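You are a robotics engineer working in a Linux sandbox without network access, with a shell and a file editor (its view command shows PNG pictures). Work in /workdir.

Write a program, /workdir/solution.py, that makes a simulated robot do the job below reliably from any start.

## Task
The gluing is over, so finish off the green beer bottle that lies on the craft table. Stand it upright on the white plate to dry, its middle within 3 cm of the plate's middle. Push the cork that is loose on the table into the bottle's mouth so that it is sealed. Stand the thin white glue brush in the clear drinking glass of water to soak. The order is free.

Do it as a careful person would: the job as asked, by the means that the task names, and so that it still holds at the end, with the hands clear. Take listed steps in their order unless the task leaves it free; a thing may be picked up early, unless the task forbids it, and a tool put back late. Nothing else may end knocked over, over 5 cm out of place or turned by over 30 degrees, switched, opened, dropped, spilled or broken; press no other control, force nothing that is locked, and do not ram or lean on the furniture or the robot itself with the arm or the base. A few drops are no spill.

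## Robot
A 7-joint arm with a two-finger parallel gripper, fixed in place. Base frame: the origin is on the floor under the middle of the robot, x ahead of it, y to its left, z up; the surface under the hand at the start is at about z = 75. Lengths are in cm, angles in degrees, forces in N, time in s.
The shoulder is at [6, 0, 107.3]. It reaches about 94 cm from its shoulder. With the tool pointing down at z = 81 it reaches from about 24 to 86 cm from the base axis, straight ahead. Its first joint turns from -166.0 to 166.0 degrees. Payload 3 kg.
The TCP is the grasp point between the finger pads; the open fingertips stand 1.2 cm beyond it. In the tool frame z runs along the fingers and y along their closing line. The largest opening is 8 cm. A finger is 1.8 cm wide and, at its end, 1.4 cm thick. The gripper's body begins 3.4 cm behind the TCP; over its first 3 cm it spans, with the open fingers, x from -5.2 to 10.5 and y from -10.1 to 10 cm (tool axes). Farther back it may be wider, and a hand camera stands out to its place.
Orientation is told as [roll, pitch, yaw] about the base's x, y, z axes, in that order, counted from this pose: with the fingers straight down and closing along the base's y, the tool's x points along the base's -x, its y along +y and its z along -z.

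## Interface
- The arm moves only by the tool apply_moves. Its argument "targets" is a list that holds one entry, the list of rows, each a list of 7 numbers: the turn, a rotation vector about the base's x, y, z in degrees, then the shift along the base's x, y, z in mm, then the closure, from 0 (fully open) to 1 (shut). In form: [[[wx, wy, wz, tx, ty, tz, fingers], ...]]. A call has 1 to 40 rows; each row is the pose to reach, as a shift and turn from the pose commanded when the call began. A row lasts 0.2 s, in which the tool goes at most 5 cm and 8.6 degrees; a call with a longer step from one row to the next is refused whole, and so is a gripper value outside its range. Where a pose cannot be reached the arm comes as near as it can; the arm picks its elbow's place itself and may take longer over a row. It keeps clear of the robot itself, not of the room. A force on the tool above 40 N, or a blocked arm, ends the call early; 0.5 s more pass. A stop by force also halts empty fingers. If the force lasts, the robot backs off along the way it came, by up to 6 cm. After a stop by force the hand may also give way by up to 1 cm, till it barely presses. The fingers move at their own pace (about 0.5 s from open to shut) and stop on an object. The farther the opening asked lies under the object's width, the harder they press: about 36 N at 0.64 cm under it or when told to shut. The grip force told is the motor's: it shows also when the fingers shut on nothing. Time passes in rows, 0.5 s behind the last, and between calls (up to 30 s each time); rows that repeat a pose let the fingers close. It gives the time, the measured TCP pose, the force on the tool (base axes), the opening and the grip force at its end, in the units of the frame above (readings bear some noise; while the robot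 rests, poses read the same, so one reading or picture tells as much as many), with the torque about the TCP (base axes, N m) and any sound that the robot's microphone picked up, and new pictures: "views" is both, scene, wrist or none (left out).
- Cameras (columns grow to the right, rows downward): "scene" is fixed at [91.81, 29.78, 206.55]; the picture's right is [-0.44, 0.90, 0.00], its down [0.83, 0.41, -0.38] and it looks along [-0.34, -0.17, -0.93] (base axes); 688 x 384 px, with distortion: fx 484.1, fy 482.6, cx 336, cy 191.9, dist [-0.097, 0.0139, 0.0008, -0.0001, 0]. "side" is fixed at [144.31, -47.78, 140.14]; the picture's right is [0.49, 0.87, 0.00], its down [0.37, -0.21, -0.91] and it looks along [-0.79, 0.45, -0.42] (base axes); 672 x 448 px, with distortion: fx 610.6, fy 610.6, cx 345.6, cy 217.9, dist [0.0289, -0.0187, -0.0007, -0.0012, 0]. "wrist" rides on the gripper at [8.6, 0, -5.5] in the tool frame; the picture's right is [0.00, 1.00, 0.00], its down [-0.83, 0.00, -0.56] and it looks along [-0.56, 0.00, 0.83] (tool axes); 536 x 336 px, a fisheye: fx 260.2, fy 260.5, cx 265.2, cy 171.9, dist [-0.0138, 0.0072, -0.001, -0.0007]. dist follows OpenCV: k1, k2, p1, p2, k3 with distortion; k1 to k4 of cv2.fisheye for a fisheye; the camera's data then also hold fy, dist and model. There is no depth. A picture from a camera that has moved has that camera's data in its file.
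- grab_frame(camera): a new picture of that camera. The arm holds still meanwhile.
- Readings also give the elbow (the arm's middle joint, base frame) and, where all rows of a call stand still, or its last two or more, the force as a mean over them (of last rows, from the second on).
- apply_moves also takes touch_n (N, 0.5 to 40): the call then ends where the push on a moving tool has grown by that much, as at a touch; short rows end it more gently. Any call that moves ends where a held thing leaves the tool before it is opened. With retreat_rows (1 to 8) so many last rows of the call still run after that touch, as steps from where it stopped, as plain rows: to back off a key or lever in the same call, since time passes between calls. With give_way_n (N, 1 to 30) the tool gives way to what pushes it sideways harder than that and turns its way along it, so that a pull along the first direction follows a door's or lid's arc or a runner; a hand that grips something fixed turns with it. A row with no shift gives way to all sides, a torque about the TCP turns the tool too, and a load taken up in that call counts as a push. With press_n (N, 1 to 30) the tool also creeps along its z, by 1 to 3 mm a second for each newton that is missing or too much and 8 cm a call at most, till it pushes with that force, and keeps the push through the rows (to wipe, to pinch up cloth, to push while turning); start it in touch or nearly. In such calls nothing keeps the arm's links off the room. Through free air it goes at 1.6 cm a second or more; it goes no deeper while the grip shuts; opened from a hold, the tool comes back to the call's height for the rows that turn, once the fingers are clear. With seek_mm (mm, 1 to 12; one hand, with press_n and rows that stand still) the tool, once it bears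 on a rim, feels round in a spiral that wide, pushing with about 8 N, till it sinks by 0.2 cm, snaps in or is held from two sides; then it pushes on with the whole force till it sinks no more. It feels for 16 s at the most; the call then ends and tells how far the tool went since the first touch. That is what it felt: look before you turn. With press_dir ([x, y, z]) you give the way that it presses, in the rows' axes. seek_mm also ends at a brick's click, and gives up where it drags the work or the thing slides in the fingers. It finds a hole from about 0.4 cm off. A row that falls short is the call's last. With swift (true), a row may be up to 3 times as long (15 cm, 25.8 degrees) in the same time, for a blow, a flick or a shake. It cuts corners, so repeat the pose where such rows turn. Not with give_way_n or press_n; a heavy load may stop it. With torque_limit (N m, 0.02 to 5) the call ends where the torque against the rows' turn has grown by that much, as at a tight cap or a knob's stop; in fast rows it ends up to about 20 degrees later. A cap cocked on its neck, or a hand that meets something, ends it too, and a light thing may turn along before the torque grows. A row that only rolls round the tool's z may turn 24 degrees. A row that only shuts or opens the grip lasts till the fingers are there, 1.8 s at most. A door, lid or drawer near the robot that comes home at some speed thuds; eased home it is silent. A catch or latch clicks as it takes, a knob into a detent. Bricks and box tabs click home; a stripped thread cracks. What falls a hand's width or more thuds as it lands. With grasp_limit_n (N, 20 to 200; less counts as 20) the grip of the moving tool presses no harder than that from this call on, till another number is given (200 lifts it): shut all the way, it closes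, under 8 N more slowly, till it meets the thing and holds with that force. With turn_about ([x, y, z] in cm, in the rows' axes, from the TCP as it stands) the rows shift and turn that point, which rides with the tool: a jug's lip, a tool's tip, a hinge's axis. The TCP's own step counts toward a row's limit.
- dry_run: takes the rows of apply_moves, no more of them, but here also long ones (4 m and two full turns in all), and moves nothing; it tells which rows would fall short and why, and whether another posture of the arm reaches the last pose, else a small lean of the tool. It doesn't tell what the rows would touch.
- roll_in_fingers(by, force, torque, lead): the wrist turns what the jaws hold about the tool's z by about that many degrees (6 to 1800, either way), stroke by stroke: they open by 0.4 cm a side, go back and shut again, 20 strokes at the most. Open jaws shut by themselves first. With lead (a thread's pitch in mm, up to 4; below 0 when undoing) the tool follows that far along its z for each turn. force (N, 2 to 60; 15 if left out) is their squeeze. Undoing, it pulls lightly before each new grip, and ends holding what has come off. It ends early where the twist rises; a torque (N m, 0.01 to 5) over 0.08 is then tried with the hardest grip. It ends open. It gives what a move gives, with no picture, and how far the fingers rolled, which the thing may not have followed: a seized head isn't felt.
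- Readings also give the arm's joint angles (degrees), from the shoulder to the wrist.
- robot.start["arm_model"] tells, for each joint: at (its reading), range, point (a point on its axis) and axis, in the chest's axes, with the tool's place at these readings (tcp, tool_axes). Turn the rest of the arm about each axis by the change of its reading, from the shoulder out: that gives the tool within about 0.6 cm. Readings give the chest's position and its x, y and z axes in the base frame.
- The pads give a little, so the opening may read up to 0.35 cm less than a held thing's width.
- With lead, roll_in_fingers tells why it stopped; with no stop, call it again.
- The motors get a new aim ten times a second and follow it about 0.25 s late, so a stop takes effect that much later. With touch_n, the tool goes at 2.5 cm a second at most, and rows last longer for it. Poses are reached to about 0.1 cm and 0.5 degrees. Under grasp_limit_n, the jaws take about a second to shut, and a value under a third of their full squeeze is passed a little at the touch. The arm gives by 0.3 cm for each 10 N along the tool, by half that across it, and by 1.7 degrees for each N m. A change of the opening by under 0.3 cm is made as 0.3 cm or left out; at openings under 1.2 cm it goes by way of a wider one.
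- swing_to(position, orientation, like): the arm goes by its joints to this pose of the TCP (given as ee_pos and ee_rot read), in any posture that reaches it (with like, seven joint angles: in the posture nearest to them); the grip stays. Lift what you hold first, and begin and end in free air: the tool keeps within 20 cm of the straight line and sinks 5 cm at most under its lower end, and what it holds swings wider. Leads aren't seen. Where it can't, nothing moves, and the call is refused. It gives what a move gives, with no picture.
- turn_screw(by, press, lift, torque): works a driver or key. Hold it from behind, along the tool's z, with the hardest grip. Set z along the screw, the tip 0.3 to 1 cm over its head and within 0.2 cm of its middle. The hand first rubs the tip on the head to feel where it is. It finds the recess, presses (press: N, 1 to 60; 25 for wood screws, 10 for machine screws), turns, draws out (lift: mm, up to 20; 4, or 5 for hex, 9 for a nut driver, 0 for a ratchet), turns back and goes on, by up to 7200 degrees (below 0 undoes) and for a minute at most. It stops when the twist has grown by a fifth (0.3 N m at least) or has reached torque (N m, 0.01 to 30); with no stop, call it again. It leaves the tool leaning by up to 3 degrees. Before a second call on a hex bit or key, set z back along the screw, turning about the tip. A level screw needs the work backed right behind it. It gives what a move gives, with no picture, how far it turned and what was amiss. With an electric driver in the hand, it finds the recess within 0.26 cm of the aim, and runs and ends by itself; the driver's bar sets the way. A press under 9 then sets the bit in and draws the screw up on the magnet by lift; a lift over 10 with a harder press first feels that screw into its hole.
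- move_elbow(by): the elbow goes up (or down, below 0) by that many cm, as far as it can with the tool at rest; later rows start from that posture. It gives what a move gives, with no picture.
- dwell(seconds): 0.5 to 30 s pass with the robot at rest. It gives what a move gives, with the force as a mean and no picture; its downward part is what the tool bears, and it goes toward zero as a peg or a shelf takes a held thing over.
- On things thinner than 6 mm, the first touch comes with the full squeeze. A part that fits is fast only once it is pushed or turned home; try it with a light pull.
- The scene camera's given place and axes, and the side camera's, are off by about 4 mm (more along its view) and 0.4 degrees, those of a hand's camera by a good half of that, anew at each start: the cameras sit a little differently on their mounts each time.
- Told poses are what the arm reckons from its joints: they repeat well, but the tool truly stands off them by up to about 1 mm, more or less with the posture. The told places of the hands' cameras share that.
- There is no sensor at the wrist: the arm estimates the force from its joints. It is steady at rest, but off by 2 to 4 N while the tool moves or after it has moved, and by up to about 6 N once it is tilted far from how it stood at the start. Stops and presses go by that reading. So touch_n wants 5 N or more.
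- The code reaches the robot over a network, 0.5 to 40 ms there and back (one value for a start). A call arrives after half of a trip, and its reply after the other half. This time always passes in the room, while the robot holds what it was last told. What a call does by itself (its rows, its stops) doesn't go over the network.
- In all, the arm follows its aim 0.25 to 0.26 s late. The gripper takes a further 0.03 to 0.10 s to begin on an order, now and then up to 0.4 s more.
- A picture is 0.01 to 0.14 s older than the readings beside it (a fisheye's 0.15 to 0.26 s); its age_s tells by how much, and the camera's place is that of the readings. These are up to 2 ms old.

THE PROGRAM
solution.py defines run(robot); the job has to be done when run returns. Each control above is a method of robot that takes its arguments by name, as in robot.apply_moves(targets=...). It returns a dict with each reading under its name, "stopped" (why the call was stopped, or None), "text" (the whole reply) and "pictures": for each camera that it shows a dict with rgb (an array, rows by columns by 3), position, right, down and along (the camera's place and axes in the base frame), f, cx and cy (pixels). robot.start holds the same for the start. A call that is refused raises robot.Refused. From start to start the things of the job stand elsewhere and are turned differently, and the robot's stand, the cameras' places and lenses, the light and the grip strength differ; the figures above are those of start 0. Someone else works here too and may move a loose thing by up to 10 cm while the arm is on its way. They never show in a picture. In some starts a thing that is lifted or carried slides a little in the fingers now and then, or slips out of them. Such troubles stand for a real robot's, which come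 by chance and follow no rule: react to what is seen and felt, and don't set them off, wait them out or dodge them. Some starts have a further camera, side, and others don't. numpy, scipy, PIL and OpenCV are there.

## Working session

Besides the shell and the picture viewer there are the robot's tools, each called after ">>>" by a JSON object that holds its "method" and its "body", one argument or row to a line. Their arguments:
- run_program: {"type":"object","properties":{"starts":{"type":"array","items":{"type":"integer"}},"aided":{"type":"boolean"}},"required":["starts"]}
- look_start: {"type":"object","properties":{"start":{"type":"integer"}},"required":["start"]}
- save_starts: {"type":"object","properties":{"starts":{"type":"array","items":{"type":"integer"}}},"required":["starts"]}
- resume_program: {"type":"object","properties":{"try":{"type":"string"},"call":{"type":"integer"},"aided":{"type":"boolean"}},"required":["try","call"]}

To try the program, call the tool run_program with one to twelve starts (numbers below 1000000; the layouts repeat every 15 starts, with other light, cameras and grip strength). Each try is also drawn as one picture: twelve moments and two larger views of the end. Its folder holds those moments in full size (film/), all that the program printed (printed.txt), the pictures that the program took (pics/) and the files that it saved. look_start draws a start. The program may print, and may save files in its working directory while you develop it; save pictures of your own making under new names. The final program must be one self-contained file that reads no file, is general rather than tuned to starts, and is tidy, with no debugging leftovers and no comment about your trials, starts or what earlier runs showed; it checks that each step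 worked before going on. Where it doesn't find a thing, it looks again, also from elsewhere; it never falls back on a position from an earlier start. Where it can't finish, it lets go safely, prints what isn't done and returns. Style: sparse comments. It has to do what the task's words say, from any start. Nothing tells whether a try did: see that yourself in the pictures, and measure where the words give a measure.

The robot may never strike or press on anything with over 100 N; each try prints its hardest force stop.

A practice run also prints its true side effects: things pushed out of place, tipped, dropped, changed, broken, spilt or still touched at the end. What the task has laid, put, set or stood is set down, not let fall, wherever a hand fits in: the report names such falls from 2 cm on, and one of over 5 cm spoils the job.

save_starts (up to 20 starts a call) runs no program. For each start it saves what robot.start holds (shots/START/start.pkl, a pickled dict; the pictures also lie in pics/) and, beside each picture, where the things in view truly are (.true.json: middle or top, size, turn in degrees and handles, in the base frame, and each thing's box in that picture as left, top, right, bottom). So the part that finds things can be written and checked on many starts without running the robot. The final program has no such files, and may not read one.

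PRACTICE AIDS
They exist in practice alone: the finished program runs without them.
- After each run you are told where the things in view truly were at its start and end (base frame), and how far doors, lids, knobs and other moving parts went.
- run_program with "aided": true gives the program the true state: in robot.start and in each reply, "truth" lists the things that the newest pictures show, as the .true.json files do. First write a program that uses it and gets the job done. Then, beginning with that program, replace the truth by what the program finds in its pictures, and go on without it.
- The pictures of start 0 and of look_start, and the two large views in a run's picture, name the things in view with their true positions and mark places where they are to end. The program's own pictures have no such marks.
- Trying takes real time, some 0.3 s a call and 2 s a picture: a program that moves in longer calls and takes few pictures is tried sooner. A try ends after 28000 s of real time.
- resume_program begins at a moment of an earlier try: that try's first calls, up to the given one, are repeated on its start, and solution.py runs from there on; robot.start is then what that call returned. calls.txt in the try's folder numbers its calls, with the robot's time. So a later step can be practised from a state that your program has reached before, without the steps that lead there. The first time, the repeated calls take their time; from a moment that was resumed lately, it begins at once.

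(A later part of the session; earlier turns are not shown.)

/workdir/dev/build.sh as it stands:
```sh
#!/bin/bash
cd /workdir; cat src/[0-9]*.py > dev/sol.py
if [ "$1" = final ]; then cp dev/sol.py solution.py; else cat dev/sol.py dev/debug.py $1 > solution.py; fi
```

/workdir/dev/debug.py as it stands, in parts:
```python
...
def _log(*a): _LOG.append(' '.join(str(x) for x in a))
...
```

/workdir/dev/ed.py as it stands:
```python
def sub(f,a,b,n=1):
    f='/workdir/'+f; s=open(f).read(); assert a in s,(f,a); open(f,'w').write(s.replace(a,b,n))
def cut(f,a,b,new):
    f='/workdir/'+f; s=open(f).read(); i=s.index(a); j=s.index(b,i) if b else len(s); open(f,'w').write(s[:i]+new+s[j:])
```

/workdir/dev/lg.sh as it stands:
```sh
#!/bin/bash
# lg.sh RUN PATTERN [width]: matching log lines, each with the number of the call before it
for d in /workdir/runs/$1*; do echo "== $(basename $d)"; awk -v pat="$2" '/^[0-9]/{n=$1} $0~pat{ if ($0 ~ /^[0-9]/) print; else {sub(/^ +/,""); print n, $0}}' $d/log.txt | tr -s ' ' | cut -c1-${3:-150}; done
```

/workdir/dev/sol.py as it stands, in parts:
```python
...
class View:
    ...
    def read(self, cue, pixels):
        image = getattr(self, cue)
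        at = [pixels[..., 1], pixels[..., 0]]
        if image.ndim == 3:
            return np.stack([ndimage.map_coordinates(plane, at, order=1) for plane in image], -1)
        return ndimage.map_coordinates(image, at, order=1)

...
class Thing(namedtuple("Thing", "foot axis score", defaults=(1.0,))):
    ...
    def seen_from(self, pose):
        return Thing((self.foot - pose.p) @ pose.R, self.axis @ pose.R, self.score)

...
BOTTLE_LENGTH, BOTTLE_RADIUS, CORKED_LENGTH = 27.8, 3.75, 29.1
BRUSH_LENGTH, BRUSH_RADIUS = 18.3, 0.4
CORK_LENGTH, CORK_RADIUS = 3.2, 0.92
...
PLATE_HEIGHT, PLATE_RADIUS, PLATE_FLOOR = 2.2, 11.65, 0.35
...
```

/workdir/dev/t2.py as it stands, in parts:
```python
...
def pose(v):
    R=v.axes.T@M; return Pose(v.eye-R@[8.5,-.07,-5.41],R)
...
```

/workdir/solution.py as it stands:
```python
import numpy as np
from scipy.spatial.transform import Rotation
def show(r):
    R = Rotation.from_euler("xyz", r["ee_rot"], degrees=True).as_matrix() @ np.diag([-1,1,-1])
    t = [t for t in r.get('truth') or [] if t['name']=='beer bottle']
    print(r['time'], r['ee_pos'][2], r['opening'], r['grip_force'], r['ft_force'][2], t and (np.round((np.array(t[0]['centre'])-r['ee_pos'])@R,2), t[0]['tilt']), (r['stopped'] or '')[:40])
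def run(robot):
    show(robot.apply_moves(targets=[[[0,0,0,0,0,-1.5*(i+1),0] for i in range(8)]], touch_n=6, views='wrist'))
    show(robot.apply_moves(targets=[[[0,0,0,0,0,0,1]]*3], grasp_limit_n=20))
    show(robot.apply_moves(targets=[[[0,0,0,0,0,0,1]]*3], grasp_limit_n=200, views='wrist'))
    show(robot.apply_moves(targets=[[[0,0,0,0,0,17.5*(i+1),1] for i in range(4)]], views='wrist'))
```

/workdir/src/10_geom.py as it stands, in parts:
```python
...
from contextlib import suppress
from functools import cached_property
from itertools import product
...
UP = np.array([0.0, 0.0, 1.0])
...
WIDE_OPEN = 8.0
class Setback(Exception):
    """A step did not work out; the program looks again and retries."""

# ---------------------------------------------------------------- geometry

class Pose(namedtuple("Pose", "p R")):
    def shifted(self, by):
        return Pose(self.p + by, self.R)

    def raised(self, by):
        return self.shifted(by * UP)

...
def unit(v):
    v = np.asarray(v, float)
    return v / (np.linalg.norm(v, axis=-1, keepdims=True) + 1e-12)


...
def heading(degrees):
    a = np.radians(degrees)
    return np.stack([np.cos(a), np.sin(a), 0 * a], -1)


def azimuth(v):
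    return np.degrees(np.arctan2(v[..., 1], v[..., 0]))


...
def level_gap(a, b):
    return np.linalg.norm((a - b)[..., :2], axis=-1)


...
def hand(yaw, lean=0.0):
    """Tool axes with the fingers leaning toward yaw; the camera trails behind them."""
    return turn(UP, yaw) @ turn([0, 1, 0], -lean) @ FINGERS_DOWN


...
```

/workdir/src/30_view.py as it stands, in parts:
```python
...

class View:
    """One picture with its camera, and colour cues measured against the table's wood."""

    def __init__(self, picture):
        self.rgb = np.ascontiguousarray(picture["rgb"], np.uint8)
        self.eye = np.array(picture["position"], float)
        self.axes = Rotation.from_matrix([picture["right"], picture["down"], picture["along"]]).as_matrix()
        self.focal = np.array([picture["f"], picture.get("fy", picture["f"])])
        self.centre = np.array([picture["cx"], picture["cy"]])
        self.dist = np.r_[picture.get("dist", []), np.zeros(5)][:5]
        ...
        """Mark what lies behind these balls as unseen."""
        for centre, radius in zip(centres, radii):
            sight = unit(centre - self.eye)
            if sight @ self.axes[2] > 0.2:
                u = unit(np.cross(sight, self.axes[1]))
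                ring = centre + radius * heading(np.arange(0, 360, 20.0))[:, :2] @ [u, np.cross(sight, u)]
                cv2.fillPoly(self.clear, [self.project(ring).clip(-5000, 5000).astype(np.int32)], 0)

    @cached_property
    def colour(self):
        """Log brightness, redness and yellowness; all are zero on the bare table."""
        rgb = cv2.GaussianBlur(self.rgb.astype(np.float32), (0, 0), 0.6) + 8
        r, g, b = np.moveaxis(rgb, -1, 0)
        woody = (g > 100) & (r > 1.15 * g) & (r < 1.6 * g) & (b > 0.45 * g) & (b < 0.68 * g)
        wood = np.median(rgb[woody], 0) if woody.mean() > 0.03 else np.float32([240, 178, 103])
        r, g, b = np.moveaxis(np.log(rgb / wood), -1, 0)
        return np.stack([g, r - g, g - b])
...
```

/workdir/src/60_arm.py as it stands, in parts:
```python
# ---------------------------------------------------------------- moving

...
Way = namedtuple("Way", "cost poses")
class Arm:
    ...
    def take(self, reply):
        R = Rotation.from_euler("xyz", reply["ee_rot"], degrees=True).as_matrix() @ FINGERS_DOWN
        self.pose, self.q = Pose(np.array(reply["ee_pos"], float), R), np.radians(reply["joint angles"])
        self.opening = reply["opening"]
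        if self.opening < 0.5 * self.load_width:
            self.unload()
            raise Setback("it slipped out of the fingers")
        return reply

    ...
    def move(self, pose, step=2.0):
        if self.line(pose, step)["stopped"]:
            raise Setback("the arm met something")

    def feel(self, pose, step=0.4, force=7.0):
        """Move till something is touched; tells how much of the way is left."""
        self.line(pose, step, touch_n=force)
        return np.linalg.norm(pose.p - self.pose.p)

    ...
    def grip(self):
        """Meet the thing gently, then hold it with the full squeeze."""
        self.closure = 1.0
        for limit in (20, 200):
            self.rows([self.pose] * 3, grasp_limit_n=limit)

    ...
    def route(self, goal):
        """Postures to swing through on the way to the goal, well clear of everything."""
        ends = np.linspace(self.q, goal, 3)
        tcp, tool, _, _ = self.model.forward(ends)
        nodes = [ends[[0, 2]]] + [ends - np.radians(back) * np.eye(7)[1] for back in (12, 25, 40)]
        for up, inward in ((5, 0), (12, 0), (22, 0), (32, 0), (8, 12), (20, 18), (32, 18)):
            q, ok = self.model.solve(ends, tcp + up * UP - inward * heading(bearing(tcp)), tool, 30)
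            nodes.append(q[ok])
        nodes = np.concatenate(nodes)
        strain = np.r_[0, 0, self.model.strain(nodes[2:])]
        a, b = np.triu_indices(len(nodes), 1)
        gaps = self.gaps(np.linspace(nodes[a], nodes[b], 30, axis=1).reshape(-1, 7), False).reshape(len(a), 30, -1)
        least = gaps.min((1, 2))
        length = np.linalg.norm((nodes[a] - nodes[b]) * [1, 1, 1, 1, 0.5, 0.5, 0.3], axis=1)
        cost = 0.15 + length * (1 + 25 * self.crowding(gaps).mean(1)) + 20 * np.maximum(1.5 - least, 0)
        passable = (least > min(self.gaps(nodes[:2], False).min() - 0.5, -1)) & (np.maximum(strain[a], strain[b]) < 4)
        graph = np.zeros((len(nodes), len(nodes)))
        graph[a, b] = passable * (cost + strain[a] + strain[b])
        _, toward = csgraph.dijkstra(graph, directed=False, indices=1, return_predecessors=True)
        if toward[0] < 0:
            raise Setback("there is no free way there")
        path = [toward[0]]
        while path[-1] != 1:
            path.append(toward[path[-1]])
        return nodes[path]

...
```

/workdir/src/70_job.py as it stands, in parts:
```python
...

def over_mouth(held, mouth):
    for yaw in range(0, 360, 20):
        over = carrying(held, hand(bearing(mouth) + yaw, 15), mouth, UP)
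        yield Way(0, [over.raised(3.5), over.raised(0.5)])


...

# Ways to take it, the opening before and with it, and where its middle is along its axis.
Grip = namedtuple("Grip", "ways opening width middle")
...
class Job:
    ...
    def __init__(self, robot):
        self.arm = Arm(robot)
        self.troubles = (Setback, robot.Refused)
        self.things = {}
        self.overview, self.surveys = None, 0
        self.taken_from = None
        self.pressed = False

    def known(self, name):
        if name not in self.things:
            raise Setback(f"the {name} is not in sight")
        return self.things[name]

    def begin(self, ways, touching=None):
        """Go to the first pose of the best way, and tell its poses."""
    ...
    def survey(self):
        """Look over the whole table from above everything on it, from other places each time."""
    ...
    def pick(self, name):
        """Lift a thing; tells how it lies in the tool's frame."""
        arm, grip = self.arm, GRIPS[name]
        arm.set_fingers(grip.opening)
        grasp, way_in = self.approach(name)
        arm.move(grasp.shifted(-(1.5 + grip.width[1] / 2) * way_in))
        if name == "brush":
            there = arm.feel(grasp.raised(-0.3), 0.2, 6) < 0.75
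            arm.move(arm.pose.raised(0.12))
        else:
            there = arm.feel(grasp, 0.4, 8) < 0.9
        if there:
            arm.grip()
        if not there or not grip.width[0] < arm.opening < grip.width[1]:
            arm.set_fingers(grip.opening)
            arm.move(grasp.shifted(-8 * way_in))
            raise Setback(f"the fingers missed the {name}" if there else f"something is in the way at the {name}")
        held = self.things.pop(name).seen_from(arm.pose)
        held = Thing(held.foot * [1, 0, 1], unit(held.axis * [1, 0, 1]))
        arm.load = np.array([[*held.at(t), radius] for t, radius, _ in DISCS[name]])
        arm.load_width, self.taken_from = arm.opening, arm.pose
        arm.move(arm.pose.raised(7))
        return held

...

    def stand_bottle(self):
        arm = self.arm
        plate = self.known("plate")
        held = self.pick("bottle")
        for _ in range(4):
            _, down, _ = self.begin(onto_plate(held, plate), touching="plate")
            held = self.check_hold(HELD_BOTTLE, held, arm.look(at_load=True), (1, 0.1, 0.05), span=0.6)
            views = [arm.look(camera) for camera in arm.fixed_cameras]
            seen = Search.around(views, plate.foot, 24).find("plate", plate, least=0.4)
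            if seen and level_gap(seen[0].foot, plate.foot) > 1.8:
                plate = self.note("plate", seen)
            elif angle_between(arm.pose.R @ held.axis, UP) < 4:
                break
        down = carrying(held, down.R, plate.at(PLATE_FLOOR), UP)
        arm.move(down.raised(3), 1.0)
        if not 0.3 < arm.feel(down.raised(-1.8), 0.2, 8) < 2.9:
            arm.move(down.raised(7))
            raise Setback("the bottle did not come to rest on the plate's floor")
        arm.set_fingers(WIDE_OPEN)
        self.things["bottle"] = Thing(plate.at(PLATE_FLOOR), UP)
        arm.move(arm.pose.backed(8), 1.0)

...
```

```bash
cd /workdir; python - <<'E'
s=open('solution.py').read()
s=s.replace("    show(robot.apply_moves(targets=[[[0,0,0,0,0,17.5*(i+1),1] for i in range(4)]], views='wrist'))\n","""    for k in range(9):
        r=robot.apply_moves(targets=[[[0,0,0,0,0,3*(i+1),1] for i in range(4)]], views='wrist'); show(r)
        if r['stopped']: break
""")
open('solution.py','w').write(s)
E
```

```text
(no output)
```

>>> {"method": "resume_program", "body": {
  "try": "016_start63",
  "call": 51,
  "aided": true
}}

```text
start 63: the program ran to its end; ended at 94 s after 12 calls; force stops 0; side effects: glue jar/cap was pushed out of place; picture: runs/018_start63/film.png
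truly, at the start (base frame, cm): beer bottle middle [41.4, 24.0, 78.7], turned -148.0 degrees; plate top [64.6, 34.3, 75.3], turned 90.0 degrees; glue brush middle [49.3, 43.1, 75.4], turned -110.0 degrees; rinsing glass middle [59.6, 2.1, 80.0], turned -47.0 degrees; small spray bottle trigger middle [39.0, -18.0, 93.0], turned to -0.0 degrees (shut 0.0, open 20.0); red sand jar lid middle [35.8, -9.0, 82.6], turned 87.0 degrees; small spray bottle middle [36.0, -18.5, 86.2], turned -170.0 degrees; blue sand jar lid middle [35.0, 0.5, 82.6], turned 78.0 degrees; funnel middle [47.7, -7.6, 79.1], turned -70.0 degrees; red sand jar middle [35.8, -9.0, 78.9], turned 87.0 degrees; blue sand jar middle [35.0, 0.5, 78.9], turned 78.0 degrees; mixing cup middle [61.5, -9.5, 78.0], turned 90.0 degrees; banding wheel plate middle [43.5, -30.5, 80.5], turned to -0.0 degrees (shut 0.0, open 360.0); banding wheel middle [43.5, -30.5, 77.3], turned 90.0 degrees
truly, at the end (base frame, cm): beer bottle middle [39.8, 23.0, 78.8], turned -146.0 degrees; plate top [64.6, 34.3, 75.3], turned 90.0 degrees; glue brush middle [58.8, 3.9, 83.6], turned -61.0 degrees; rinsing glass middle [59.6, 2.1, 80.0], turned -47.0 degrees; glue jar lid middle [43.6, 34.9, 75.8], turned -180.0 degrees; glue jar middle [37.8, 40.3, 79.7], turned 90.0 degrees; blue sand jar lid middle [35.0, 0.5, 82.6], turned 78.0 degrees; pink paint tube cap middle [36.5, 47.2, 84.5], turned 37.0 degrees; blue sand jar middle [35.0, 0.5, 78.9], turned 78.0 degrees; pink paint tube middle [36.2, 47.6, 80.0], turned 37.0 degrees; paint bottle cap middle [35.0, 48.7, 85.0], turned 60.0 degrees; purple paint tube cap middle [31.5, 48.6, 84.5], turned -67.0 degrees; paint bottle middle [35.0, 48.7, 80.4], turned 60.0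 degrees; white paint tube cap middle [37.5, 50.8, 84.6], turned 108.0 degrees; plate middle [64.6, 34.3, 76.1], turned 90.0 degrees; paint bottle cap middle [33.9, 50.6, 86.2], turned 110.0 degrees
truly, parts that move: small spray bottle trigger turns from 0 (shut) to 20 (open) degrees: -0 at the start, -0 to -0 on the way, -0 at the end; banding wheel plate turns from 0 (shut) to 360 (open) degrees: -0 at the start, -0 to -0 on the way, -0 at the end
79.1 79.08 8.0 0.0 1.4 (array([ 1.07, -0.09,  0.38]), 90) stopped in row 5: the force on the tool 
80.4 79.06 7.51 18.0 0.0 (array([1.1 , 0.07, 0.36]), 90) 
81.5 79.06 7.51 25.9 -0.3 (array([ 1.16, -0.01,  0.36]), 90) 
83.4 80.36 7.47 26.8 1.4 (array([1.2 , 0.  , 1.66]), 90) 
84.7 81.44 7.47 26.1 -5.4 (array([ 1.15, -0.03,  1.64]), 90) 
86.1 82.65 7.47 26.1 -5.3 (array([ 1.14, -0.01,  1.65]), 90) 
87.4 83.83 7.47 26.2 -6.3 (array([1.19, 0.03, 1.63]), 89) 
88.8 85.08 7.47 25.4 -6.9 (array([1.19, 0.03, 1.58]), 89) 
90.1 86.25 7.47 26.0 -6.2 (array([1.19, 0.08, 1.55]), 89) 
91.5 87.46 7.47 25.7 -5.7 (array([1.21, 0.  , 1.56]), 89) 
92.8 88.66 7.47 26.1 -6.0 (array([1.23, 0.03, 1.56]), 89) 
94.3 89.89 2.3 0.0 -1.6 (array([ 1.26, -1.92, 11.09]), 90) stopped in row 4: the held thing left th
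```

```bash
cd /workdir/dev; sed -i "s/S.find(n)\[0\]/S.find(n,least=.1)[0]/" m1.py; python m1.py; ./lg.sh 016_start6 'find glass' 110 2>/dev/null | grep '^==\|^2[0-9] ' | cut -c1-100 | head -24
```

```text
import 92 92
views 155 119
cells 157 157
(234, 385, 3)
plate 176 172
glass 190 183
bottle 230 199
brush 239 205
room 265 265
cork 265 265
plan 265 265
route 325 271
== 016_start60
20 find glass scores [] at [] [] err None cpu 0.5
20 find glass scores [0.33] at [62.77 -9.49 80. ] [0. 0. 1.] err [0.07 0.11 0. ] cpu 0.4
25 find glass scores [0.75] at [62.7 -9.56 80. ] [0. 0. 1.] err [-0. 0.04 0. ] cpu 0.1
== 016_start61
20 find glass scores [0.42] at [61.94 -5.71 80. ] [0. 0. 1.] err [0.14 0.09 0. ] cpu 0.6
20 find glass scores [0.42, 0.42, 0.16] at [61.94 -5.71 80. ] [0. 0. 1.] err [0.14 0.09 0. ] cpu 0.7
25 find glass scores [0.76] at [61.82 -5.76 80. ] [0. 0. 1.] err [0.02 0.04 0. ] cpu 0.2
== 016_start62
21 find glass scores [] at [] [] err None cpu 0.6
21 find glass scores [0.32, 0.19, 0.15] at [64.36 -5.44 80. ] [0. 0. 1.] err [-0.04 -0.04 0. ] cpu 0
25 find glass scores [0.63] at [64.42 -5.43 80. ] [0. 0. 1.] err [ 0.02 -0.03 0. ] cpu 0.2
== 016_start63
20 find glass scores [0.46] at [59.75 2.2 80. ] [0. 0. 1.] err [0.15 0.1 0. ] cpu 0.5
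20 find glass scores [0.46, 0.46, 0.17] at [59.75 2.19 80. ] [0. 0. 1.] err [0.15 0.09 0. ] cpu 0.5
25 find glass scores [0.76] at [59.7 2.09 80. ] [0. 0. 1.] err [ 0.1 -0.01 0. ] cpu 0.2
== 016_start65
20 find glass scores [] at [] [] err None cpu 0.7
20 find glass scores [0.23, 0.18, 0.12] at [51.78 -0.76 80. ] [0. 0. 1.] err [-0.02 0.04 0. ] cpu 0.
25 find glass scores [0.59] at [51.85 -0.8 80. ] [0. 0. 1.] err [ 0.05 -0. 0. ] cpu 0.2
== 016_start66
20 find glass scores [] at [] [] err None cpu 0.6
20 find glass scores [0.34, 0.15, 0.12] at [63.57 -1.67 80. ] [0. 0. 1.] err [0.17 0.23 0. ] cpu 0.6
25 find glass scores [0.62] at [63.5 -1.86 80. ] [0. 0. 1.] err [0.1 0.04 0. ] cpu 0.2
```

```bash
cd /workdir/dev; free -m | head -2; python - <<'E'
from ed import *
sub('src/10_geom.py','from functools import cached_property','from functools import lru_cache, partial')
sub('src/30_view.py','@cached_property','@picture_cue',99)
sub('src/30_view.py','''class View:
''','''@lru_cache(maxsize=40)
def recalled(method, view):
    return method(view)


def picture_cue(method):
    """A property that is kept for a while, not for good: cues take much memory."""
    return property(partial(recalled, method))


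class View:
''')
sub('src/60_arm.py','''        gaps = self.gaps(np.linspace(nodes[a], nodes[b], 30, axis=1).reshape(-1, 7), False).reshape(len(a), 30, -1)
''','''        postures = np.array_split(np.linspace(nodes[a], nodes[b], 30, axis=1).reshape(-1, 7), 10)
        gaps = np.concatenate([self.gaps(q, False) for q in postures], dtype=np.float32).reshape(len(a), 30, -1)
''')
E
bash build.sh; time python m1.py
```

```text
               total        used        free      shared  buff/cache   available
Mem:            3984         367        3413          13         426        3616
import 92 92
views 155 120
cells 157 157
(234, 385, 3)
plate 177 172
glass 188 184
bottle 219 187
brush 219 186
room 236 236
cork 236 236
plan 236 236
route 237 237
real	0m6.068s
user	0m5.950s
sys	0m0.191s
```

```bash
cd /workdir/dev; python - <<'E'
from ed import *
J='src/70_job.py'
sub('src/10_geom.py','''

# ---------------------------------------------------------------- geometry''','''

class Slip(Setback):
    """A held thing has left the fingers."""


# ---------------------------------------------------------------- geometry''')
sub('src/60_arm.py','raise Setback("it slipped out','raise Slip("it slipped out')
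sub(J,'''def over_mouth(held, mouth):''','''def behind_plate(plate, place):
    way = unit(place - plate.foot)
    rim = (PLATE_HEIGHT + 0.3) * UP - PLATE_RADIUS * way
    for yaw, lean in product((0, 180), (0, -15, 15)):
        R = hand(azimuth(way) + yaw, lean)
        start, end = Pose(plate.foot + rim - 1.2 * way, R), Pose(place + rim, R)
        yield Way(0.05 * abs(lean), [start.raised(10), start, end, end.shifted(6 * UP - 2 * way)])


def over_mouth(held, mouth):''')
cut(J,'# Ways to take it, the opening','# -------','''# Ways to take it, the opening before and with it, its middle along its axis, and how much higher it may lie.
Grip = namedtuple("Grip", "ways opening width middle slack")
GRIPS = {"brush": Grip(brush_grasps, 1.6, (0.2, 1.0), BRUSH_LENGTH / 2, 0.9),
         "bottle": Grip(bottle_grasps, WIDE_OPEN, (6.8, 7.8), BOTTLE_LENGTH / 2, 2.6),
         "cork": Grip(cork_grasps, 4.8, (1.4, 3.9), CORK_LENGTH / 2, 0.9)}


''')
sub(J,'''        arm.move(grasp.shifted(-(1.5 + grip.width[1] / 2) * way_in))
        if name == "brush":
            there = arm.feel(grasp.raised(-0.3), 0.2, 6) < 0.75
            arm.move(arm.pose.raised(0.12))
        else:
            there = arm.feel(grasp, 0.4, 8) < 0.9
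''','''        arm.move(grasp.shifted(-(0.6 + grip.slack + grip.width[1] / 2) * way_in))
        if name == "brush":
            there = arm.feel(grasp.raised(-0.3), 0.2, 6) < grip.slack
            arm.move(arm.pose.raised(0.12))
        else:
            there = arm.feel(grasp, 0.4, 8) < grip.slack
''')
sub(J,'''        held = self.things.pop(name).seen_from(arm.pose)
''','''        held = self.things.pop(name).seen_from(grasp if name == "bottle" else arm.pose)
''')
sub(J,'''        self.taken_from = None
''','''        self.taken_from = self.plate_before_slip = None
''')
sub(J,'''    def stand_bottle(self):
        arm = self.arm
        plate = self.known("plate")
        held = self.pick("bottle")
''','''    def restore_plate(self):
        """Slide the plate back if a falling bottle has knocked it away."""
        arm, before, self.plate_before_slip = self.arm, self.plate_before_slip, None
        if before and level_gap(self.known("plate").foot, before.foot) > 3.5:
            _, start, end, away = self.begin(behind_plate(self.things["plate"], before.foot), touching="plate")
            if arm.feel(start) < 0.5:
                arm.feel(end, 0.4, 15)
            arm.move(arm.pose.shifted(away.p - end.p))
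            self.survey()

    def stand_bottle(self):
        self.restore_plate()
        plate = self.known("plate")
        try:
            self.put_on_plate(self.pick("bottle"), plate)
        except Slip:
            self.plate_before_slip = self.things["plate"]
            raise

    def put_on_plate(self, held, plate):
        arm = self.arm
''')
E
cat > fault.py <<'E'

# ======== practice faults
import zlib
_F = dict(kind=None)
def _choose(start):
    eye = np.array(start['pictures']['scene']['position'])
    rng = np.random.default_rng(zlib.crc32(eye.tobytes())); _F['rng'] = rng
    _F['faults'] = dict(FAULTS(rng)); _log('FAULTS', _F['faults'])
    import builtins; builtins.print(_F['faults'])
_swing = Arm.swing
def _swing2(self, goal):
    name = None if not self.load_width else 'brush' if self.load_width < 1.2 else 'cork' if self.load_width < 4 else 'bottle'
    k = _F['faults'].get('drop_%s' % name)
    if k is not None:
        d = np.degrees(np.abs(goal - self.q).max())
        if k < d:
            del _F['faults']['drop_' + name]
            _swing(self, self.q + (goal - self.q) * k / d)
            self.robot.apply_moves(targets=[[[0, 0, 0, 0, 0, 0, 0]] * 4])
            self.take(self.robot.apply_moves(targets=[[[0, 0, 0, 0, 0, 0, 1]] * 4]))
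        else: _F['faults']['drop_' + name] = k - d
    _swing(self, goal)
Arm.swing = _swing2
def _off():
    return _F['rng'].uniform(4, 10) * heading(_F['rng'].uniform(0, 360))
_pick = Job.pick
def _pick2(self, name):
    for n in (name, dict(brush='glass', bottle='plate').get(name)):
        if _F['faults'].pop('move_%s' % n, None):
            t = self.things[n]; d = _off(); t.foot[:] += d; _log('   MOVED belief', n, d)
    return _pick(self, name)
Job.pick = _pick2
_run2 = run
def run(robot):
    _choose(robot.start); _run2(robot)
E
cat > f1.py <<'E'
def FAULTS(rng):
    yield 'drop_bottle', int(rng.uniform(5, 90))
    yield 'drop_brush', int(rng.uniform(3, 50))
    yield 'drop_cork', int(rng.uniform(3, 40))
E
bash build.sh "dev/fault.py dev/f1.py"
```

```text
(no output)
```

>>> {"method": "run_program", "body": {
  "starts": [75,78,80,83,84,89],
  "aided": true
}}

```text
start 75: the program ran to its end; ended at 866 s after 660 calls; force stops 2, the hardest at 40 N; side effects: none; picture: runs/019_start75/film.png
truly, at the start (base frame, cm): beer bottle middle [41.4, 14.0, 78.7], turned -148.0 degrees; plate top [64.6, 24.3, 75.3], turned 90.0 degrees; glue brush middle [49.3, 33.2, 75.4], turned -110.0 degrees; rinsing glass middle [62.7, -9.6, 80.0], turned 19.0 degrees; paint bottle cap middle [33.9, 40.6, 86.2], turned 110.0 degrees; paint bottle cap middle [35.0, 38.7, 85.0], turned 60.0 degrees; pink paint tube cap middle [36.5, 37.3, 84.5], turned 37.0 degrees; purple paint tube cap middle [31.5, 38.6, 84.5], turned -67.0 degrees; white paint tube cap middle [37.5, 40.9, 84.6], turned 108.0 degrees; glue jar middle [37.8, 30.4, 79.7], turned 90.0 degrees; pink paint tube middle [36.2, 37.6, 80.0], turned 37.0 degrees; purple paint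 tube middle [32.1, 38.9, 80.1], turned -67.0 degrees; paint bottle middle [35.0, 38.7, 80.4], turned 60.0 degrees; white paint tube middle [37.0, 40.7, 80.1], turned 108.0 degrees; paint bottle middle [33.9, 40.6, 81.0], turned 110.0 degrees; flame tin middle [34.5, 39.9, 79.6], turned 90.0 degrees
truly, at the end (base frame, cm): beer bottle middle [64.5, 24.0, 89.3], turned -1.0 degrees; plate top [64.6, 24.3, 75.3], turned 90.0 degrees; glue brush middle [58.1, 22.9, 76.8], turned -114.0 degrees; rinsing glass middle [62.7, -9.6, 80.0], turned 19.0 degrees; plate middle [64.6, 24.3, 76.1], turned 90.0 degrees; yellow sand jar middle [67.5, 3.5, 78.9], turned 82.0 degrees; teaspoon middle [71.0, 40.5, 75.7], turned -176.0 degrees; pink paint tube cap middle [36.5, 37.3, 84.5], turned 37.0 degrees; white paint tube cap middle [37.5, 40.9, 84.6], turned 108.0 degrees; bottle cork middle [49.9, 3.8, 75.9], turned -38.0 degrees; glue jar middle [37.8, 30.4, 79.7], turned 90.0 degrees; paint bottle cap middle [35.0, 38.7, 85.0], turned 60.0 degrees; paint bottle cap middle [33.9, 40.6, 86.2], turned 110.0 degrees; glue jar lid middle [38.7, 22.5, 75.6], turned 94.0 degrees; white paint tube middle [37.0, 40.7, 80.1], turned 108.0 degrees; purple paint tube cap middle [31.5, 38.6, 84.5], turned -67.0 degrees
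truly, parts that move: small spray bottle trigger turns from 0 (shut) to 20 (open) degrees: -0 at the start, -0 to -0 on the way, -0 at the end; banding wheel plate turns from 0 (shut) to 360 (open) degrees: -0 at the start, -0 to -0 on the way, -0 at the end; spares drawer slides from 0 (shut) to 95 (open) mm: 0 at the start, 0 to 1.3 on the way, 1.3 at the end; tubes drawer slides from 0 (shut) to 95 (open) mm: 0 at the start, 0 to 0.4 on the way, 0.4 at the end; sticks drawer slides from 0 (shut) to 95 (open) mm: 0 at the start, 0 to 1 on the way, 1 at the end; corks drawer slides from 0 (shut) to 95 (open) mm: 0 at the start, 0 to 0 on the way, 0 at the end; dial turns from 0 (shut) to 355 (open) degrees: 0 at the start, 0 to 0 on the way, 0 at the end
{'drop_bottle': 23, 'drop_brush': 26, 'drop_cork': 4}
37 soak_brush: it slipped out of the fingers
62 soak_brush: the brush is not in sight
88 soak_brush: there is no room for the hand
115 soak_brush: the brush is not in sight
140 soak_brush: there is no room for the hand
172 stand_bottle: it slipped out of the fingers
247 cork_bottle: it slipped out of the fingers
310 cork_bottle: the cork is not where it was
339 cork_bottle: the cork is not in sight
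363 cork_bottle: the cork is not in sight
391 cork_bottle: the cork is not in sight
416 soak_brush: the brush is not in sight
443 soak_brush: the brush is not in sight
468 soak_brush: the brush is not in sight
494 soak_brush: the brush is not in sight
519 soak_brush: the brush is not in sight
555 cork_bottle: the arm did not get through
580 cork_bottle: the cork is not in sight
604 cork_bottle: the cork is not in sight
634 cork_bottle: the arm did not get through
660 cork_bottle: the cork is not in sight
660 Not done: the brush is not standing in the glass; the bottle is not corked
660 cpu 202 MB 373

start 78: the program ran to its end; ended at 726 s after 560 calls; force stops 0; side effects: glue jar/cap was pushed out of place; cork was dropped, not set down; bottle was dropped, not set down; picture: runs/019_start78/film.png
truly, at the start (base frame, cm): beer bottle middle [41.4, 24.0, 78.7], turned -148.0 degrees; plate top [64.6, 34.3, 75.3], turned 90.0 degrees; glue brush middle [49.3, 43.2, 75.4], turned -110.0 degrees; rinsing glass middle [59.6, 2.1, 80.0], turned -47.0 degrees; pink paint tube cap middle [36.5, 47.3, 84.5], turned 37.0 degrees; blue sand jar lid middle [35.0, 0.5, 82.6], turned 78.0 degrees; glue jar middle [37.8, 40.4, 79.7], turned 90.0 degrees; paint bottle cap middle [35.0, 48.7, 85.0], turned 60.0 degrees; glue jar lid middle [37.8, 31.9, 75.7], turned 89.0 degrees; paint bottle cap middle [33.9, 50.6, 86.2], turned 110.0 degrees; white paint tube cap middle [37.5, 50.9, 84.6], turned 108.0 degrees; purple paint tube cap middle [31.5, 48.6, 84.5], turned -67.0 degrees; yellow sand jar middle [67.5, 13.5, 78.9], turned 82.0 degrees; pink paint tube middle [36.2, 47.6, 80.0], turned 37.0 degrees; blue sand jar middle [35.0, 0.5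, 78.9], turned 78.0 degrees; plate middle [64.6, 34.3, 76.1], turned 90.0 degrees
truly, at the end (base frame, cm): beer bottle middle [64.6, 34.6, 89.3], turned 152.0 degrees; plate top [64.5, 34.4, 75.3], turned 91.0 degrees; glue brush middle [58.4, 22.2, 77.1], turned -104.0 degrees; rinsing glass middle [59.6, 2.1, 80.0], turned -47.0 degrees; bottle cork middle [64.6, 34.6, 102.9], turned 38.0 degrees; plate middle [64.5, 34.4, 76.1], turned 91.0 degrees; yellow sand jar middle [67.5, 13.5, 78.9], turned 82.0 degrees; teaspoon middle [71.0, 50.5, 75.7], turned -176.0 degrees; pink paint tube cap middle [36.5, 47.3, 84.5], turned 37.0 degrees; white paint tube cap middle [37.5, 50.8, 84.6], turned 108.0 degrees; glue jar middle [37.8, 40.4, 79.7], turned 90.0 degrees; paint bottle cap middle [35.0, 48.7, 85.0], turned 60.0 degrees; paint bottle cap middle [33.9, 50.6, 86.2], turned 110.0 degrees; pink paint tube middle [36.2, 47.6, 80.0], turned 37.0 degrees; white paint tube middle [37.0, 50.7, 80.1], turned 108.0 degrees; yellow sand jar lid middle [75.5, 7.5, 75.5], turned 90.0 degrees
truly, parts that move: small spray bottle trigger turns from 0 (shut) to 20 (open) degrees: -0 at the start, -0 to -0 on the way, -0 at the end; banding wheel plate turns from 0 (shut) to 360 (open) degrees: -0 at the start, -0 to -0 on the way, -0 at the end; spares drawer slides from 0 (shut) to 95 (open) mm: 0 at the start, 0 to 0 on the way, 0 at the end; sticks drawer slides from 0 (shut) to 95 (open) mm: 0 at the start, 0 to 0 on the way, 0 at the end; tubes drawer slides from 0 (shut) to 95 (open) mm: 0 at the start, 0 to 0 on the way, 0 at the end; corks drawer slides from 0 (shut) to 95 (open) mm: 0 at the start, 0 to 0 on the way, 0 at the end; dial turns from 0 (shut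) to 355 (open) degrees: 0 at the start, 0 to 0 on the way, 0 at the end; kitchen scale tare button slides from 0 (shut) to 2 (open) mm: -0 at the start, -0 to -0 on the way, -0 at the end
{'drop_bottle': 43, 'drop_brush': 46, 'drop_cork': 17}
38 soak_brush: it slipped out of the fingers
64 soak_brush: the brush is not in sight
91 soak_brush: there is no room for the hand
126 soak_brush: the brush does not keep still
157 soak_brush: there is no room for the hand
190 stand_bottle: it slipped out of the fingers
220 stand_bottle: the fingers missed the bottle
289 cork_bottle: it slipped out of the fingers
315 cork_bottle: the cork is not in sight
414 soak_brush: the brush is not in sight
439 soak_brush: the brush is not in sight
465 soak_brush: the brush is not in sight
498 soak_brush: something is in the way at the brush
530 soak_brush: something is in the way at the brush
560 Not done: the brush is not standing in the glass
560 cpu 151 MB 340

start 80: the program ran to its end; ended at 483 s after 364 calls; force stops 0; side effects: plate was pushed out of place; bottle was dropped, not set down; cork was dropped, not set down; picture: runs/019_start80/film.png
truly, at the start (base frame, cm): beer bottle middle [46.4, 19.0, 78.7], turned -148.0 degrees; plate top [77.6, 27.9, 75.3], turned -6.0 degrees; glue brush middle [54.3, 38.1, 75.4], turned -110.0 degrees; rinsing glass middle [51.8, -0.8, 80.0], turned -85.0 degrees; purple paint tube cap middle [36.5, 43.6, 84.5], turned -67.0 degrees; paint bottle cap middle [38.9, 45.6, 86.2], turned 110.0 degrees; paint bottle cap middle [40.0, 43.7, 85.0], turned 60.0 degrees; pink paint tube cap middle [41.5, 42.2, 84.5], turned 37.0 degrees; purple paint tube middle [37.1, 43.9, 80.1], turned -67.0 degrees; white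 paint tube cap middle [42.5, 45.8, 84.6], turned 108.0 degrees; paint bottle middle [38.9, 45.6, 81.0], turned 110.0 degrees; pink paint tube middle [41.2, 42.6, 80.0], turned 37.0 degrees; paint bottle middle [40.0, 43.7, 80.4], turned 60.0 degrees; flame tin middle [39.5, 44.9, 79.6], turned 90.0 degrees; glue jar middle [42.8, 35.3, 79.7], turned 90.0 degrees; white paint tube middle [42.0, 45.7, 80.1], turned 108.0 degrees
truly, at the end (base frame, cm): beer bottle middle [81.8, 32.2, 89.3], turned 7.0 degrees; plate top [80.9, 32.1, 75.3], turned 1.0 degrees; glue brush middle [49.9, -0.7, 83.6], turned -5.0 degrees; rinsing glass middle [51.8, -0.9, 80.0], turned -86.0 degrees; bottle cork middle [81.8, 32.2, 102.9], turned 161.0 degrees; plate middle [80.9, 32.1, 76.1], turned 1.0 degrees; teaspoon middle [76.0, 45.5, 75.7], turned -176.0 degrees; yellow sand jar middle [73.8, 5.5, 78.9], turned 67.0 degrees; yellow sand jar lid middle [80.5, 2.5, 75.5], turned 90.0 degrees
truly, parts that move: small spray bottle trigger turns from 0 (shut) to 20 (open) degrees: -0 at the start, -0 to -0 on the way, -0 at the end; banding wheel plate turns from 0 (shut) to 360 (open) degrees: -0 at the start, -0 to -0 on the way, -0 at the end; sticks drawer slides from 0 (shut) to 95 (open) mm: 0 at the start, 0 to 0 on the way, 0 at the end; dial turns from 0 (shut) to 355 (open) degrees: 0 at the start, 0 to 0 on the way, 0 at the end; spares drawer slides from 0 (shut) to 95 (open) mm: 0 at the start, 0 to 0 on the way, 0 at the end
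{'drop_bottle': 50, 'drop_brush': 32, 'drop_cork': 29}
38 soak_brush: it slipped out of the fingers
95 stand_bottle: it slipped out of the fingers
116 stand_bottle: it is out of reach
192 cork_bottle: it slipped out of the fingers
217 cork_bottle: the cork is not in sight
242 cork_bottle: the cork is not in sight
266 cork_bottle: the cork is not in sight
364 Done.
364 cpu 77 MB 319

start 83: the program ran to its end; ended at 862 s after 705 calls; force stops 0; side effects: glue jar/cap was pushed out of place; cork was dropped, not set down; bottle was dropped, not set down; picture: runs/019_start83/film.png
truly, at the start (base frame, cm): beer bottle middle [48.6, 61.0, 78.7], turned 32.0 degrees; plate top [19.7, 51.8, 75.3], turned -8.0 degrees; glue brush middle [39.1, 32.6, 75.4], turned -10.0 degrees; rinsing glass middle [26.2, 81.4, 80.0], turned -85.0 degrees; plate middle [19.7, 51.8, 76.1], turned -8.0 degrees; yellow sand jar middle [22.5, 71.5, 78.9], turned -98.0 degrees; teaspoon middle [19.0, 34.5, 75.7], turned 4.0 degrees; bottle cork middle [2.0, 70.0, 76.6], turned -90.0 degrees; yellow sand jar lid middle [14.5, 77.5, 75.5], turned -90.0 degrees
truly, at the end (base frame, cm): beer bottle middle [20.0, 51.3, 89.3], turned -31.0 degrees; plate top [19.7, 51.8, 75.3], turned -8.0 degrees; glue brush middle [28.1, 82.0, 83.6], turned -161.0 degrees; rinsing glass middle [26.2, 81.4, 80.0], turned -85.0 degrees; blue sand jar lid middle [55.0, 84.5, 82.6], turned -102.0 degrees; glue jar middle [52.2, 44.6, 79.7], turned -90.0 degrees; glue jar lid middle [54.7, 50.4, 75.6], turned -51.0 degrees; blue sand jar middle [55.0, 84.5, 78.9], turned -102.0 degrees; pink paint tube cap middle [53.5, 37.8, 84.5], turned -143.0 degrees; paint bottle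 cap middle [55.0, 36.3, 85.0], turned -120.0 degrees; purple paint tube cap middle [58.5, 36.4, 84.5], turned 113.0 degrees; yellow sand jar middle [22.5, 71.5, 78.9], turned -98.0 degrees; paint bottle cap middle [56.1, 34.4, 86.2], turned -70.0 degrees; white paint tube cap middle [52.5, 34.2, 84.6], turned -72.0 degrees; red sand jar lid middle [54.2, 94.0, 82.6], turned -93.0 degrees; paint bottle middle [55.0, 36.3, 80.4], turned -120.0 degrees
truly, parts that move: small spray bottle trigger turns from 0 (shut) to 20 (open) degrees: -0 at the start, -0 to -0 on the way, -0 at the end
{'drop_bottle': 84, 'drop_brush': 45, 'drop_cork': 39}
38 soak_brush: it slipped out of the fingers
93 stand_bottle: it slipped out of the fingers
133 stand_bottle: it found no way there; nothing moved
185 cork_bottle: it slipped out of the fingers
209 cork_bottle: the cork is not in sight
245 cork_bottle: the cork is not in sight
296 cork_bottle: the cork is not where it was
326 cork_bottle: the cork is not in sight
354 soak_brush: the glass is not in sight
383 soak_brush: the glass is not in sight
415 soak_brush: the glass is not in sight
447 soak_brush: the glass is not in sight
475 soak_brush: the glass is not in sight
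514 cork_bottle: it is out of reach
567 cork_bottle: the cork is not where it was
622 cork_bottle: something is in the way at the cork
671 cork_bottle: the cork is not where it was
705 cork_bottle: the cork is not in sight
705 Not done: the brush is not standing in the glass; the bottle is not corked
705 cpu 161 MB 350

start 84: the program ran to its end; ended at 392 s after 266 calls; force stops 0; side effects: cork was dropped, not set down; bottle was dropped, not set down; picture: runs/019_start84/film.png
truly, at the start (base frame, cm): beer bottle middle [39.1, -12.3, 78.7], turned 167.0 degrees; plate top [68.7, -27.4, 75.3], turned 37.0 degrees; glue brush middle [58.3, -4.4, 75.4], turned -155.0 degrees; rinsing glass middle [41.1, -40.0, 80.0], turned -40.0 degrees; paint bottle cap middle [52.1, 9.7, 85.0], turned 15.0 degrees; paint bottle cap middle [52.7, 11.8, 86.2], turned 65.0 degrees; pink paint tube cap middle [52.1, 7.6, 84.5], turned -8.0 degrees; purple paint tube cap middle [49.6, 12.1, 84.5], turned -112.0 degrees; white paint tube cap middle [55.4, 9.4, 84.6], turned 63.0 degrees; glue jar middle [48.2, 1.8, 79.7], turned 45.0 degrees; pink paint tube middle [52.2, 8.0, 80.0], turned -8.0 degrees; purple paint tube middle [50.2, 11.8, 80.1], turned -112.0 degrees; paint bottle middle [52.1, 9.7, 80.4], turned 15.0 degrees; paint bottle middle [52.7, 11.8, 81.0], turned 65.0 degrees; white paint tube middle [54.9, 9.6, 80.1], turned 63.0 degrees; flame tin middle [52.6, 10.8, 79.6], turned 45.0 degrees
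truly, at the end (base frame, cm): beer bottle middle [68.6, -26.7, 89.3], turned 128.0 degrees; plate top [68.7, -27.4, 75.3], turned 37.0 degrees; glue brush middle [42.9, -39.3, 83.6], turned -162.0 degrees; rinsing glass middle [41.1, -40.0, 80.0], turned -40.0 degrees; bottle cork middle [68.6, -26.7, 102.9], turned 144.0 degrees; plate middle [68.7, -27.4, 76.1], turned 37.0 degrees; yellow sand jar middle [50.2, -38.2, 78.9], turned 37.0 degrees; teaspoon middle [78.8, -14.5, 75.7], turned 139.0 degrees; yellow sand jar lid middle [51.6, -48.1, 75.5], turned 45.0 degrees
truly, parts that move: small spray bottle trigger turns from 0 (shut) to 20 (open) degrees: -0 at the start, -0 to -0 on the way, -0 at the end; banding wheel plate turns from 0 (shut) to 360 (open) degrees: -0 at the start, -0 to -0 on the way, -0 at the end; spares drawer slides from 0 (shut) to 95 (open) mm: 0 at the start, 0 to 0 on the way, 0 at the end; dial turns from 0 (shut) to 355 (open) degrees: 0 at the start, 0 to 0 on the way, 0 at the end; sticks drawer slides from 0 (shut) to 95 (open) mm: 0 at the start, 0 to 0 on the way, 0 at the end; tubes drawer slides from 0 (shut) to 95 (open) mm: 0 at the start, 0 to 0 on the way, 0 at the end
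{'drop_bottle': 56, 'drop_brush': 20, 'drop_cork': 9}
39 soak_brush: it slipped out of the fingers
98 stand_bottle: it slipped out of the fingers
167 cork_bottle: it slipped out of the fingers
266 Done.
266 cpu 58 MB 357

start 89: the program ran to its end; ended at 789 s after 558 calls; force stops 0; side effects: bottle was dropped, not set down; cork was dropped, not set down; picture: runs/019_start89/film.png
truly, at the start (base frame, cm): beer bottle middle [36.4, 19.0, 78.7], turned -148.0 degrees; plate top [63.4, 26.0, 75.3], turned -99.0 degrees; glue brush middle [44.3, 38.1, 75.4], turned -110.0 degrees; rinsing glass middle [54.8, -3.1, 80.0], turned 65.0 degrees; blue sand jar lid middle [30.0, -4.5, 82.6], turned 78.0 degrees; blue sand jar middle [30.0, -4.5, 78.9], turned 78.0 degrees; small spray bottle trigger middle [34.0, -23.0, 93.0], turned to -0.0 degrees (shut 0.0, open 20.0); red sand jar lid middle [30.8, -14.0, 82.6], turned 87.0 degrees; yellow sand jar middle [62.5, 8.5, 78.9], turned 82.0 degrees; glue jar lid middle [32.8, 26.9, 75.7], turned 89.0 degrees; funnel middle [42.7, -12.6, 79.1], turned -70.0 degrees; glue jar middle [32.8, 35.3, 79.7], turned 90.0 degrees; red sand jar middle [30.8, -14.0, 78.9], turned 87.0 degrees; pink paint tube cap middle [31.5, 42.2, 84.5], turned 37.0 degrees; paint bottle cap middle [30.0, 43.7, 85.0], turned 60.0 degrees; small spray bottle middle [31.0, -23.5, 86.2], turned -170.0 degrees
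truly, at the end (base frame, cm): beer bottle middle [64.2, 24.5, 89.3], turned -15.0 degrees; plate top [63.4, 26.0, 75.3], turned -99.0 degrees; glue brush middle [56.6, -2.4, 83.6], turned -162.0 degrees; rinsing glass middle [54.8, -3.1, 80.0], turned 65.0 degrees; plate middle [63.4, 26.0, 76.1], turned -99.0 degrees; yellow sand jar middle [62.5, 8.5, 78.9], turned 82.0 degrees; teaspoon middle [66.0, 45.5, 75.7], turned -176.0 degrees; yellow sand jar lid middle [70.5, 2.5, 75.5], turned 90.0 degrees; bottle cork middle [84.4, 14.1, 75.9], turned 104.0 degrees; pink paint tube cap middle [31.5, 42.2, 84.5], turned 37.0 degrees; glue jar middle [32.9, 35.6, 79.7], turned 89.0 degrees; white paint tube cap middle [32.5, 45.8, 84.6], turned 108.0 degrees
truly, parts that move: small spray bottle trigger turns from 0 (shut) to 20 (open) degrees: -0 at the start, -0 to -0 on the way, -0 at the end; banding wheel plate turns from 0 (shut) to 360 (open) degrees: -0 at the start, -0 to -0 on the way, -0 at the end; spares drawer slides from 0 (shut) to 95 (open) mm: 0 at the start, 0 to 0 on the way, 0 at the end; sticks drawer slides from 0 (shut) to 95 (open) mm: 0 at the start, 0 to 0 on the way, 0 at the end; tubes drawer slides from 0 (shut) to 95 (open) mm: 0 at the start, 0 to 0 on the way, 0 at the end; corks drawer slides from 0 (shut) to 95 (open) mm: 0 at the start, 0 to 0 on the way, 0 at the end; dial turns from 0 (shut) to 355 (open) degrees: 0 at the start, 0 to 0 on the way, 0 at the end; kitchen scale tare button slides from 0 (shut) to 2 (open) mm: -0 at the start, -0 to -0 on the way, -0 at the end
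{'drop_bottle': 33, 'drop_brush': 31, 'drop_cork': 16}
38 soak_brush: it slipped out of the fingers
64 soak_brush: there is no room for the hand
91 soak_brush: there is no room for the hand
117 soak_brush: there is no room for the hand
143 soak_brush: there is no room for the hand
176 stand_bottle: it slipped out of the fingers
251 cork_bottle: it slipped out of the fingers
286 cork_bottle: the cork is not in sight
320 cork_bottle: the cork is not in sight
344 cork_bottle: the cork is not in sight
377 cork_bottle: the cork is not in sight
442 cork_bottle: the cork is not in sight
467 cork_bottle: the cork is not in sight
500 cork_bottle: the cork is not in sight
534 cork_bottle: the cork is not in sight
558 cork_bottle: the cork is not in sight
558 Not done: the bottle is not corked
558 cpu 153 MB 356
```

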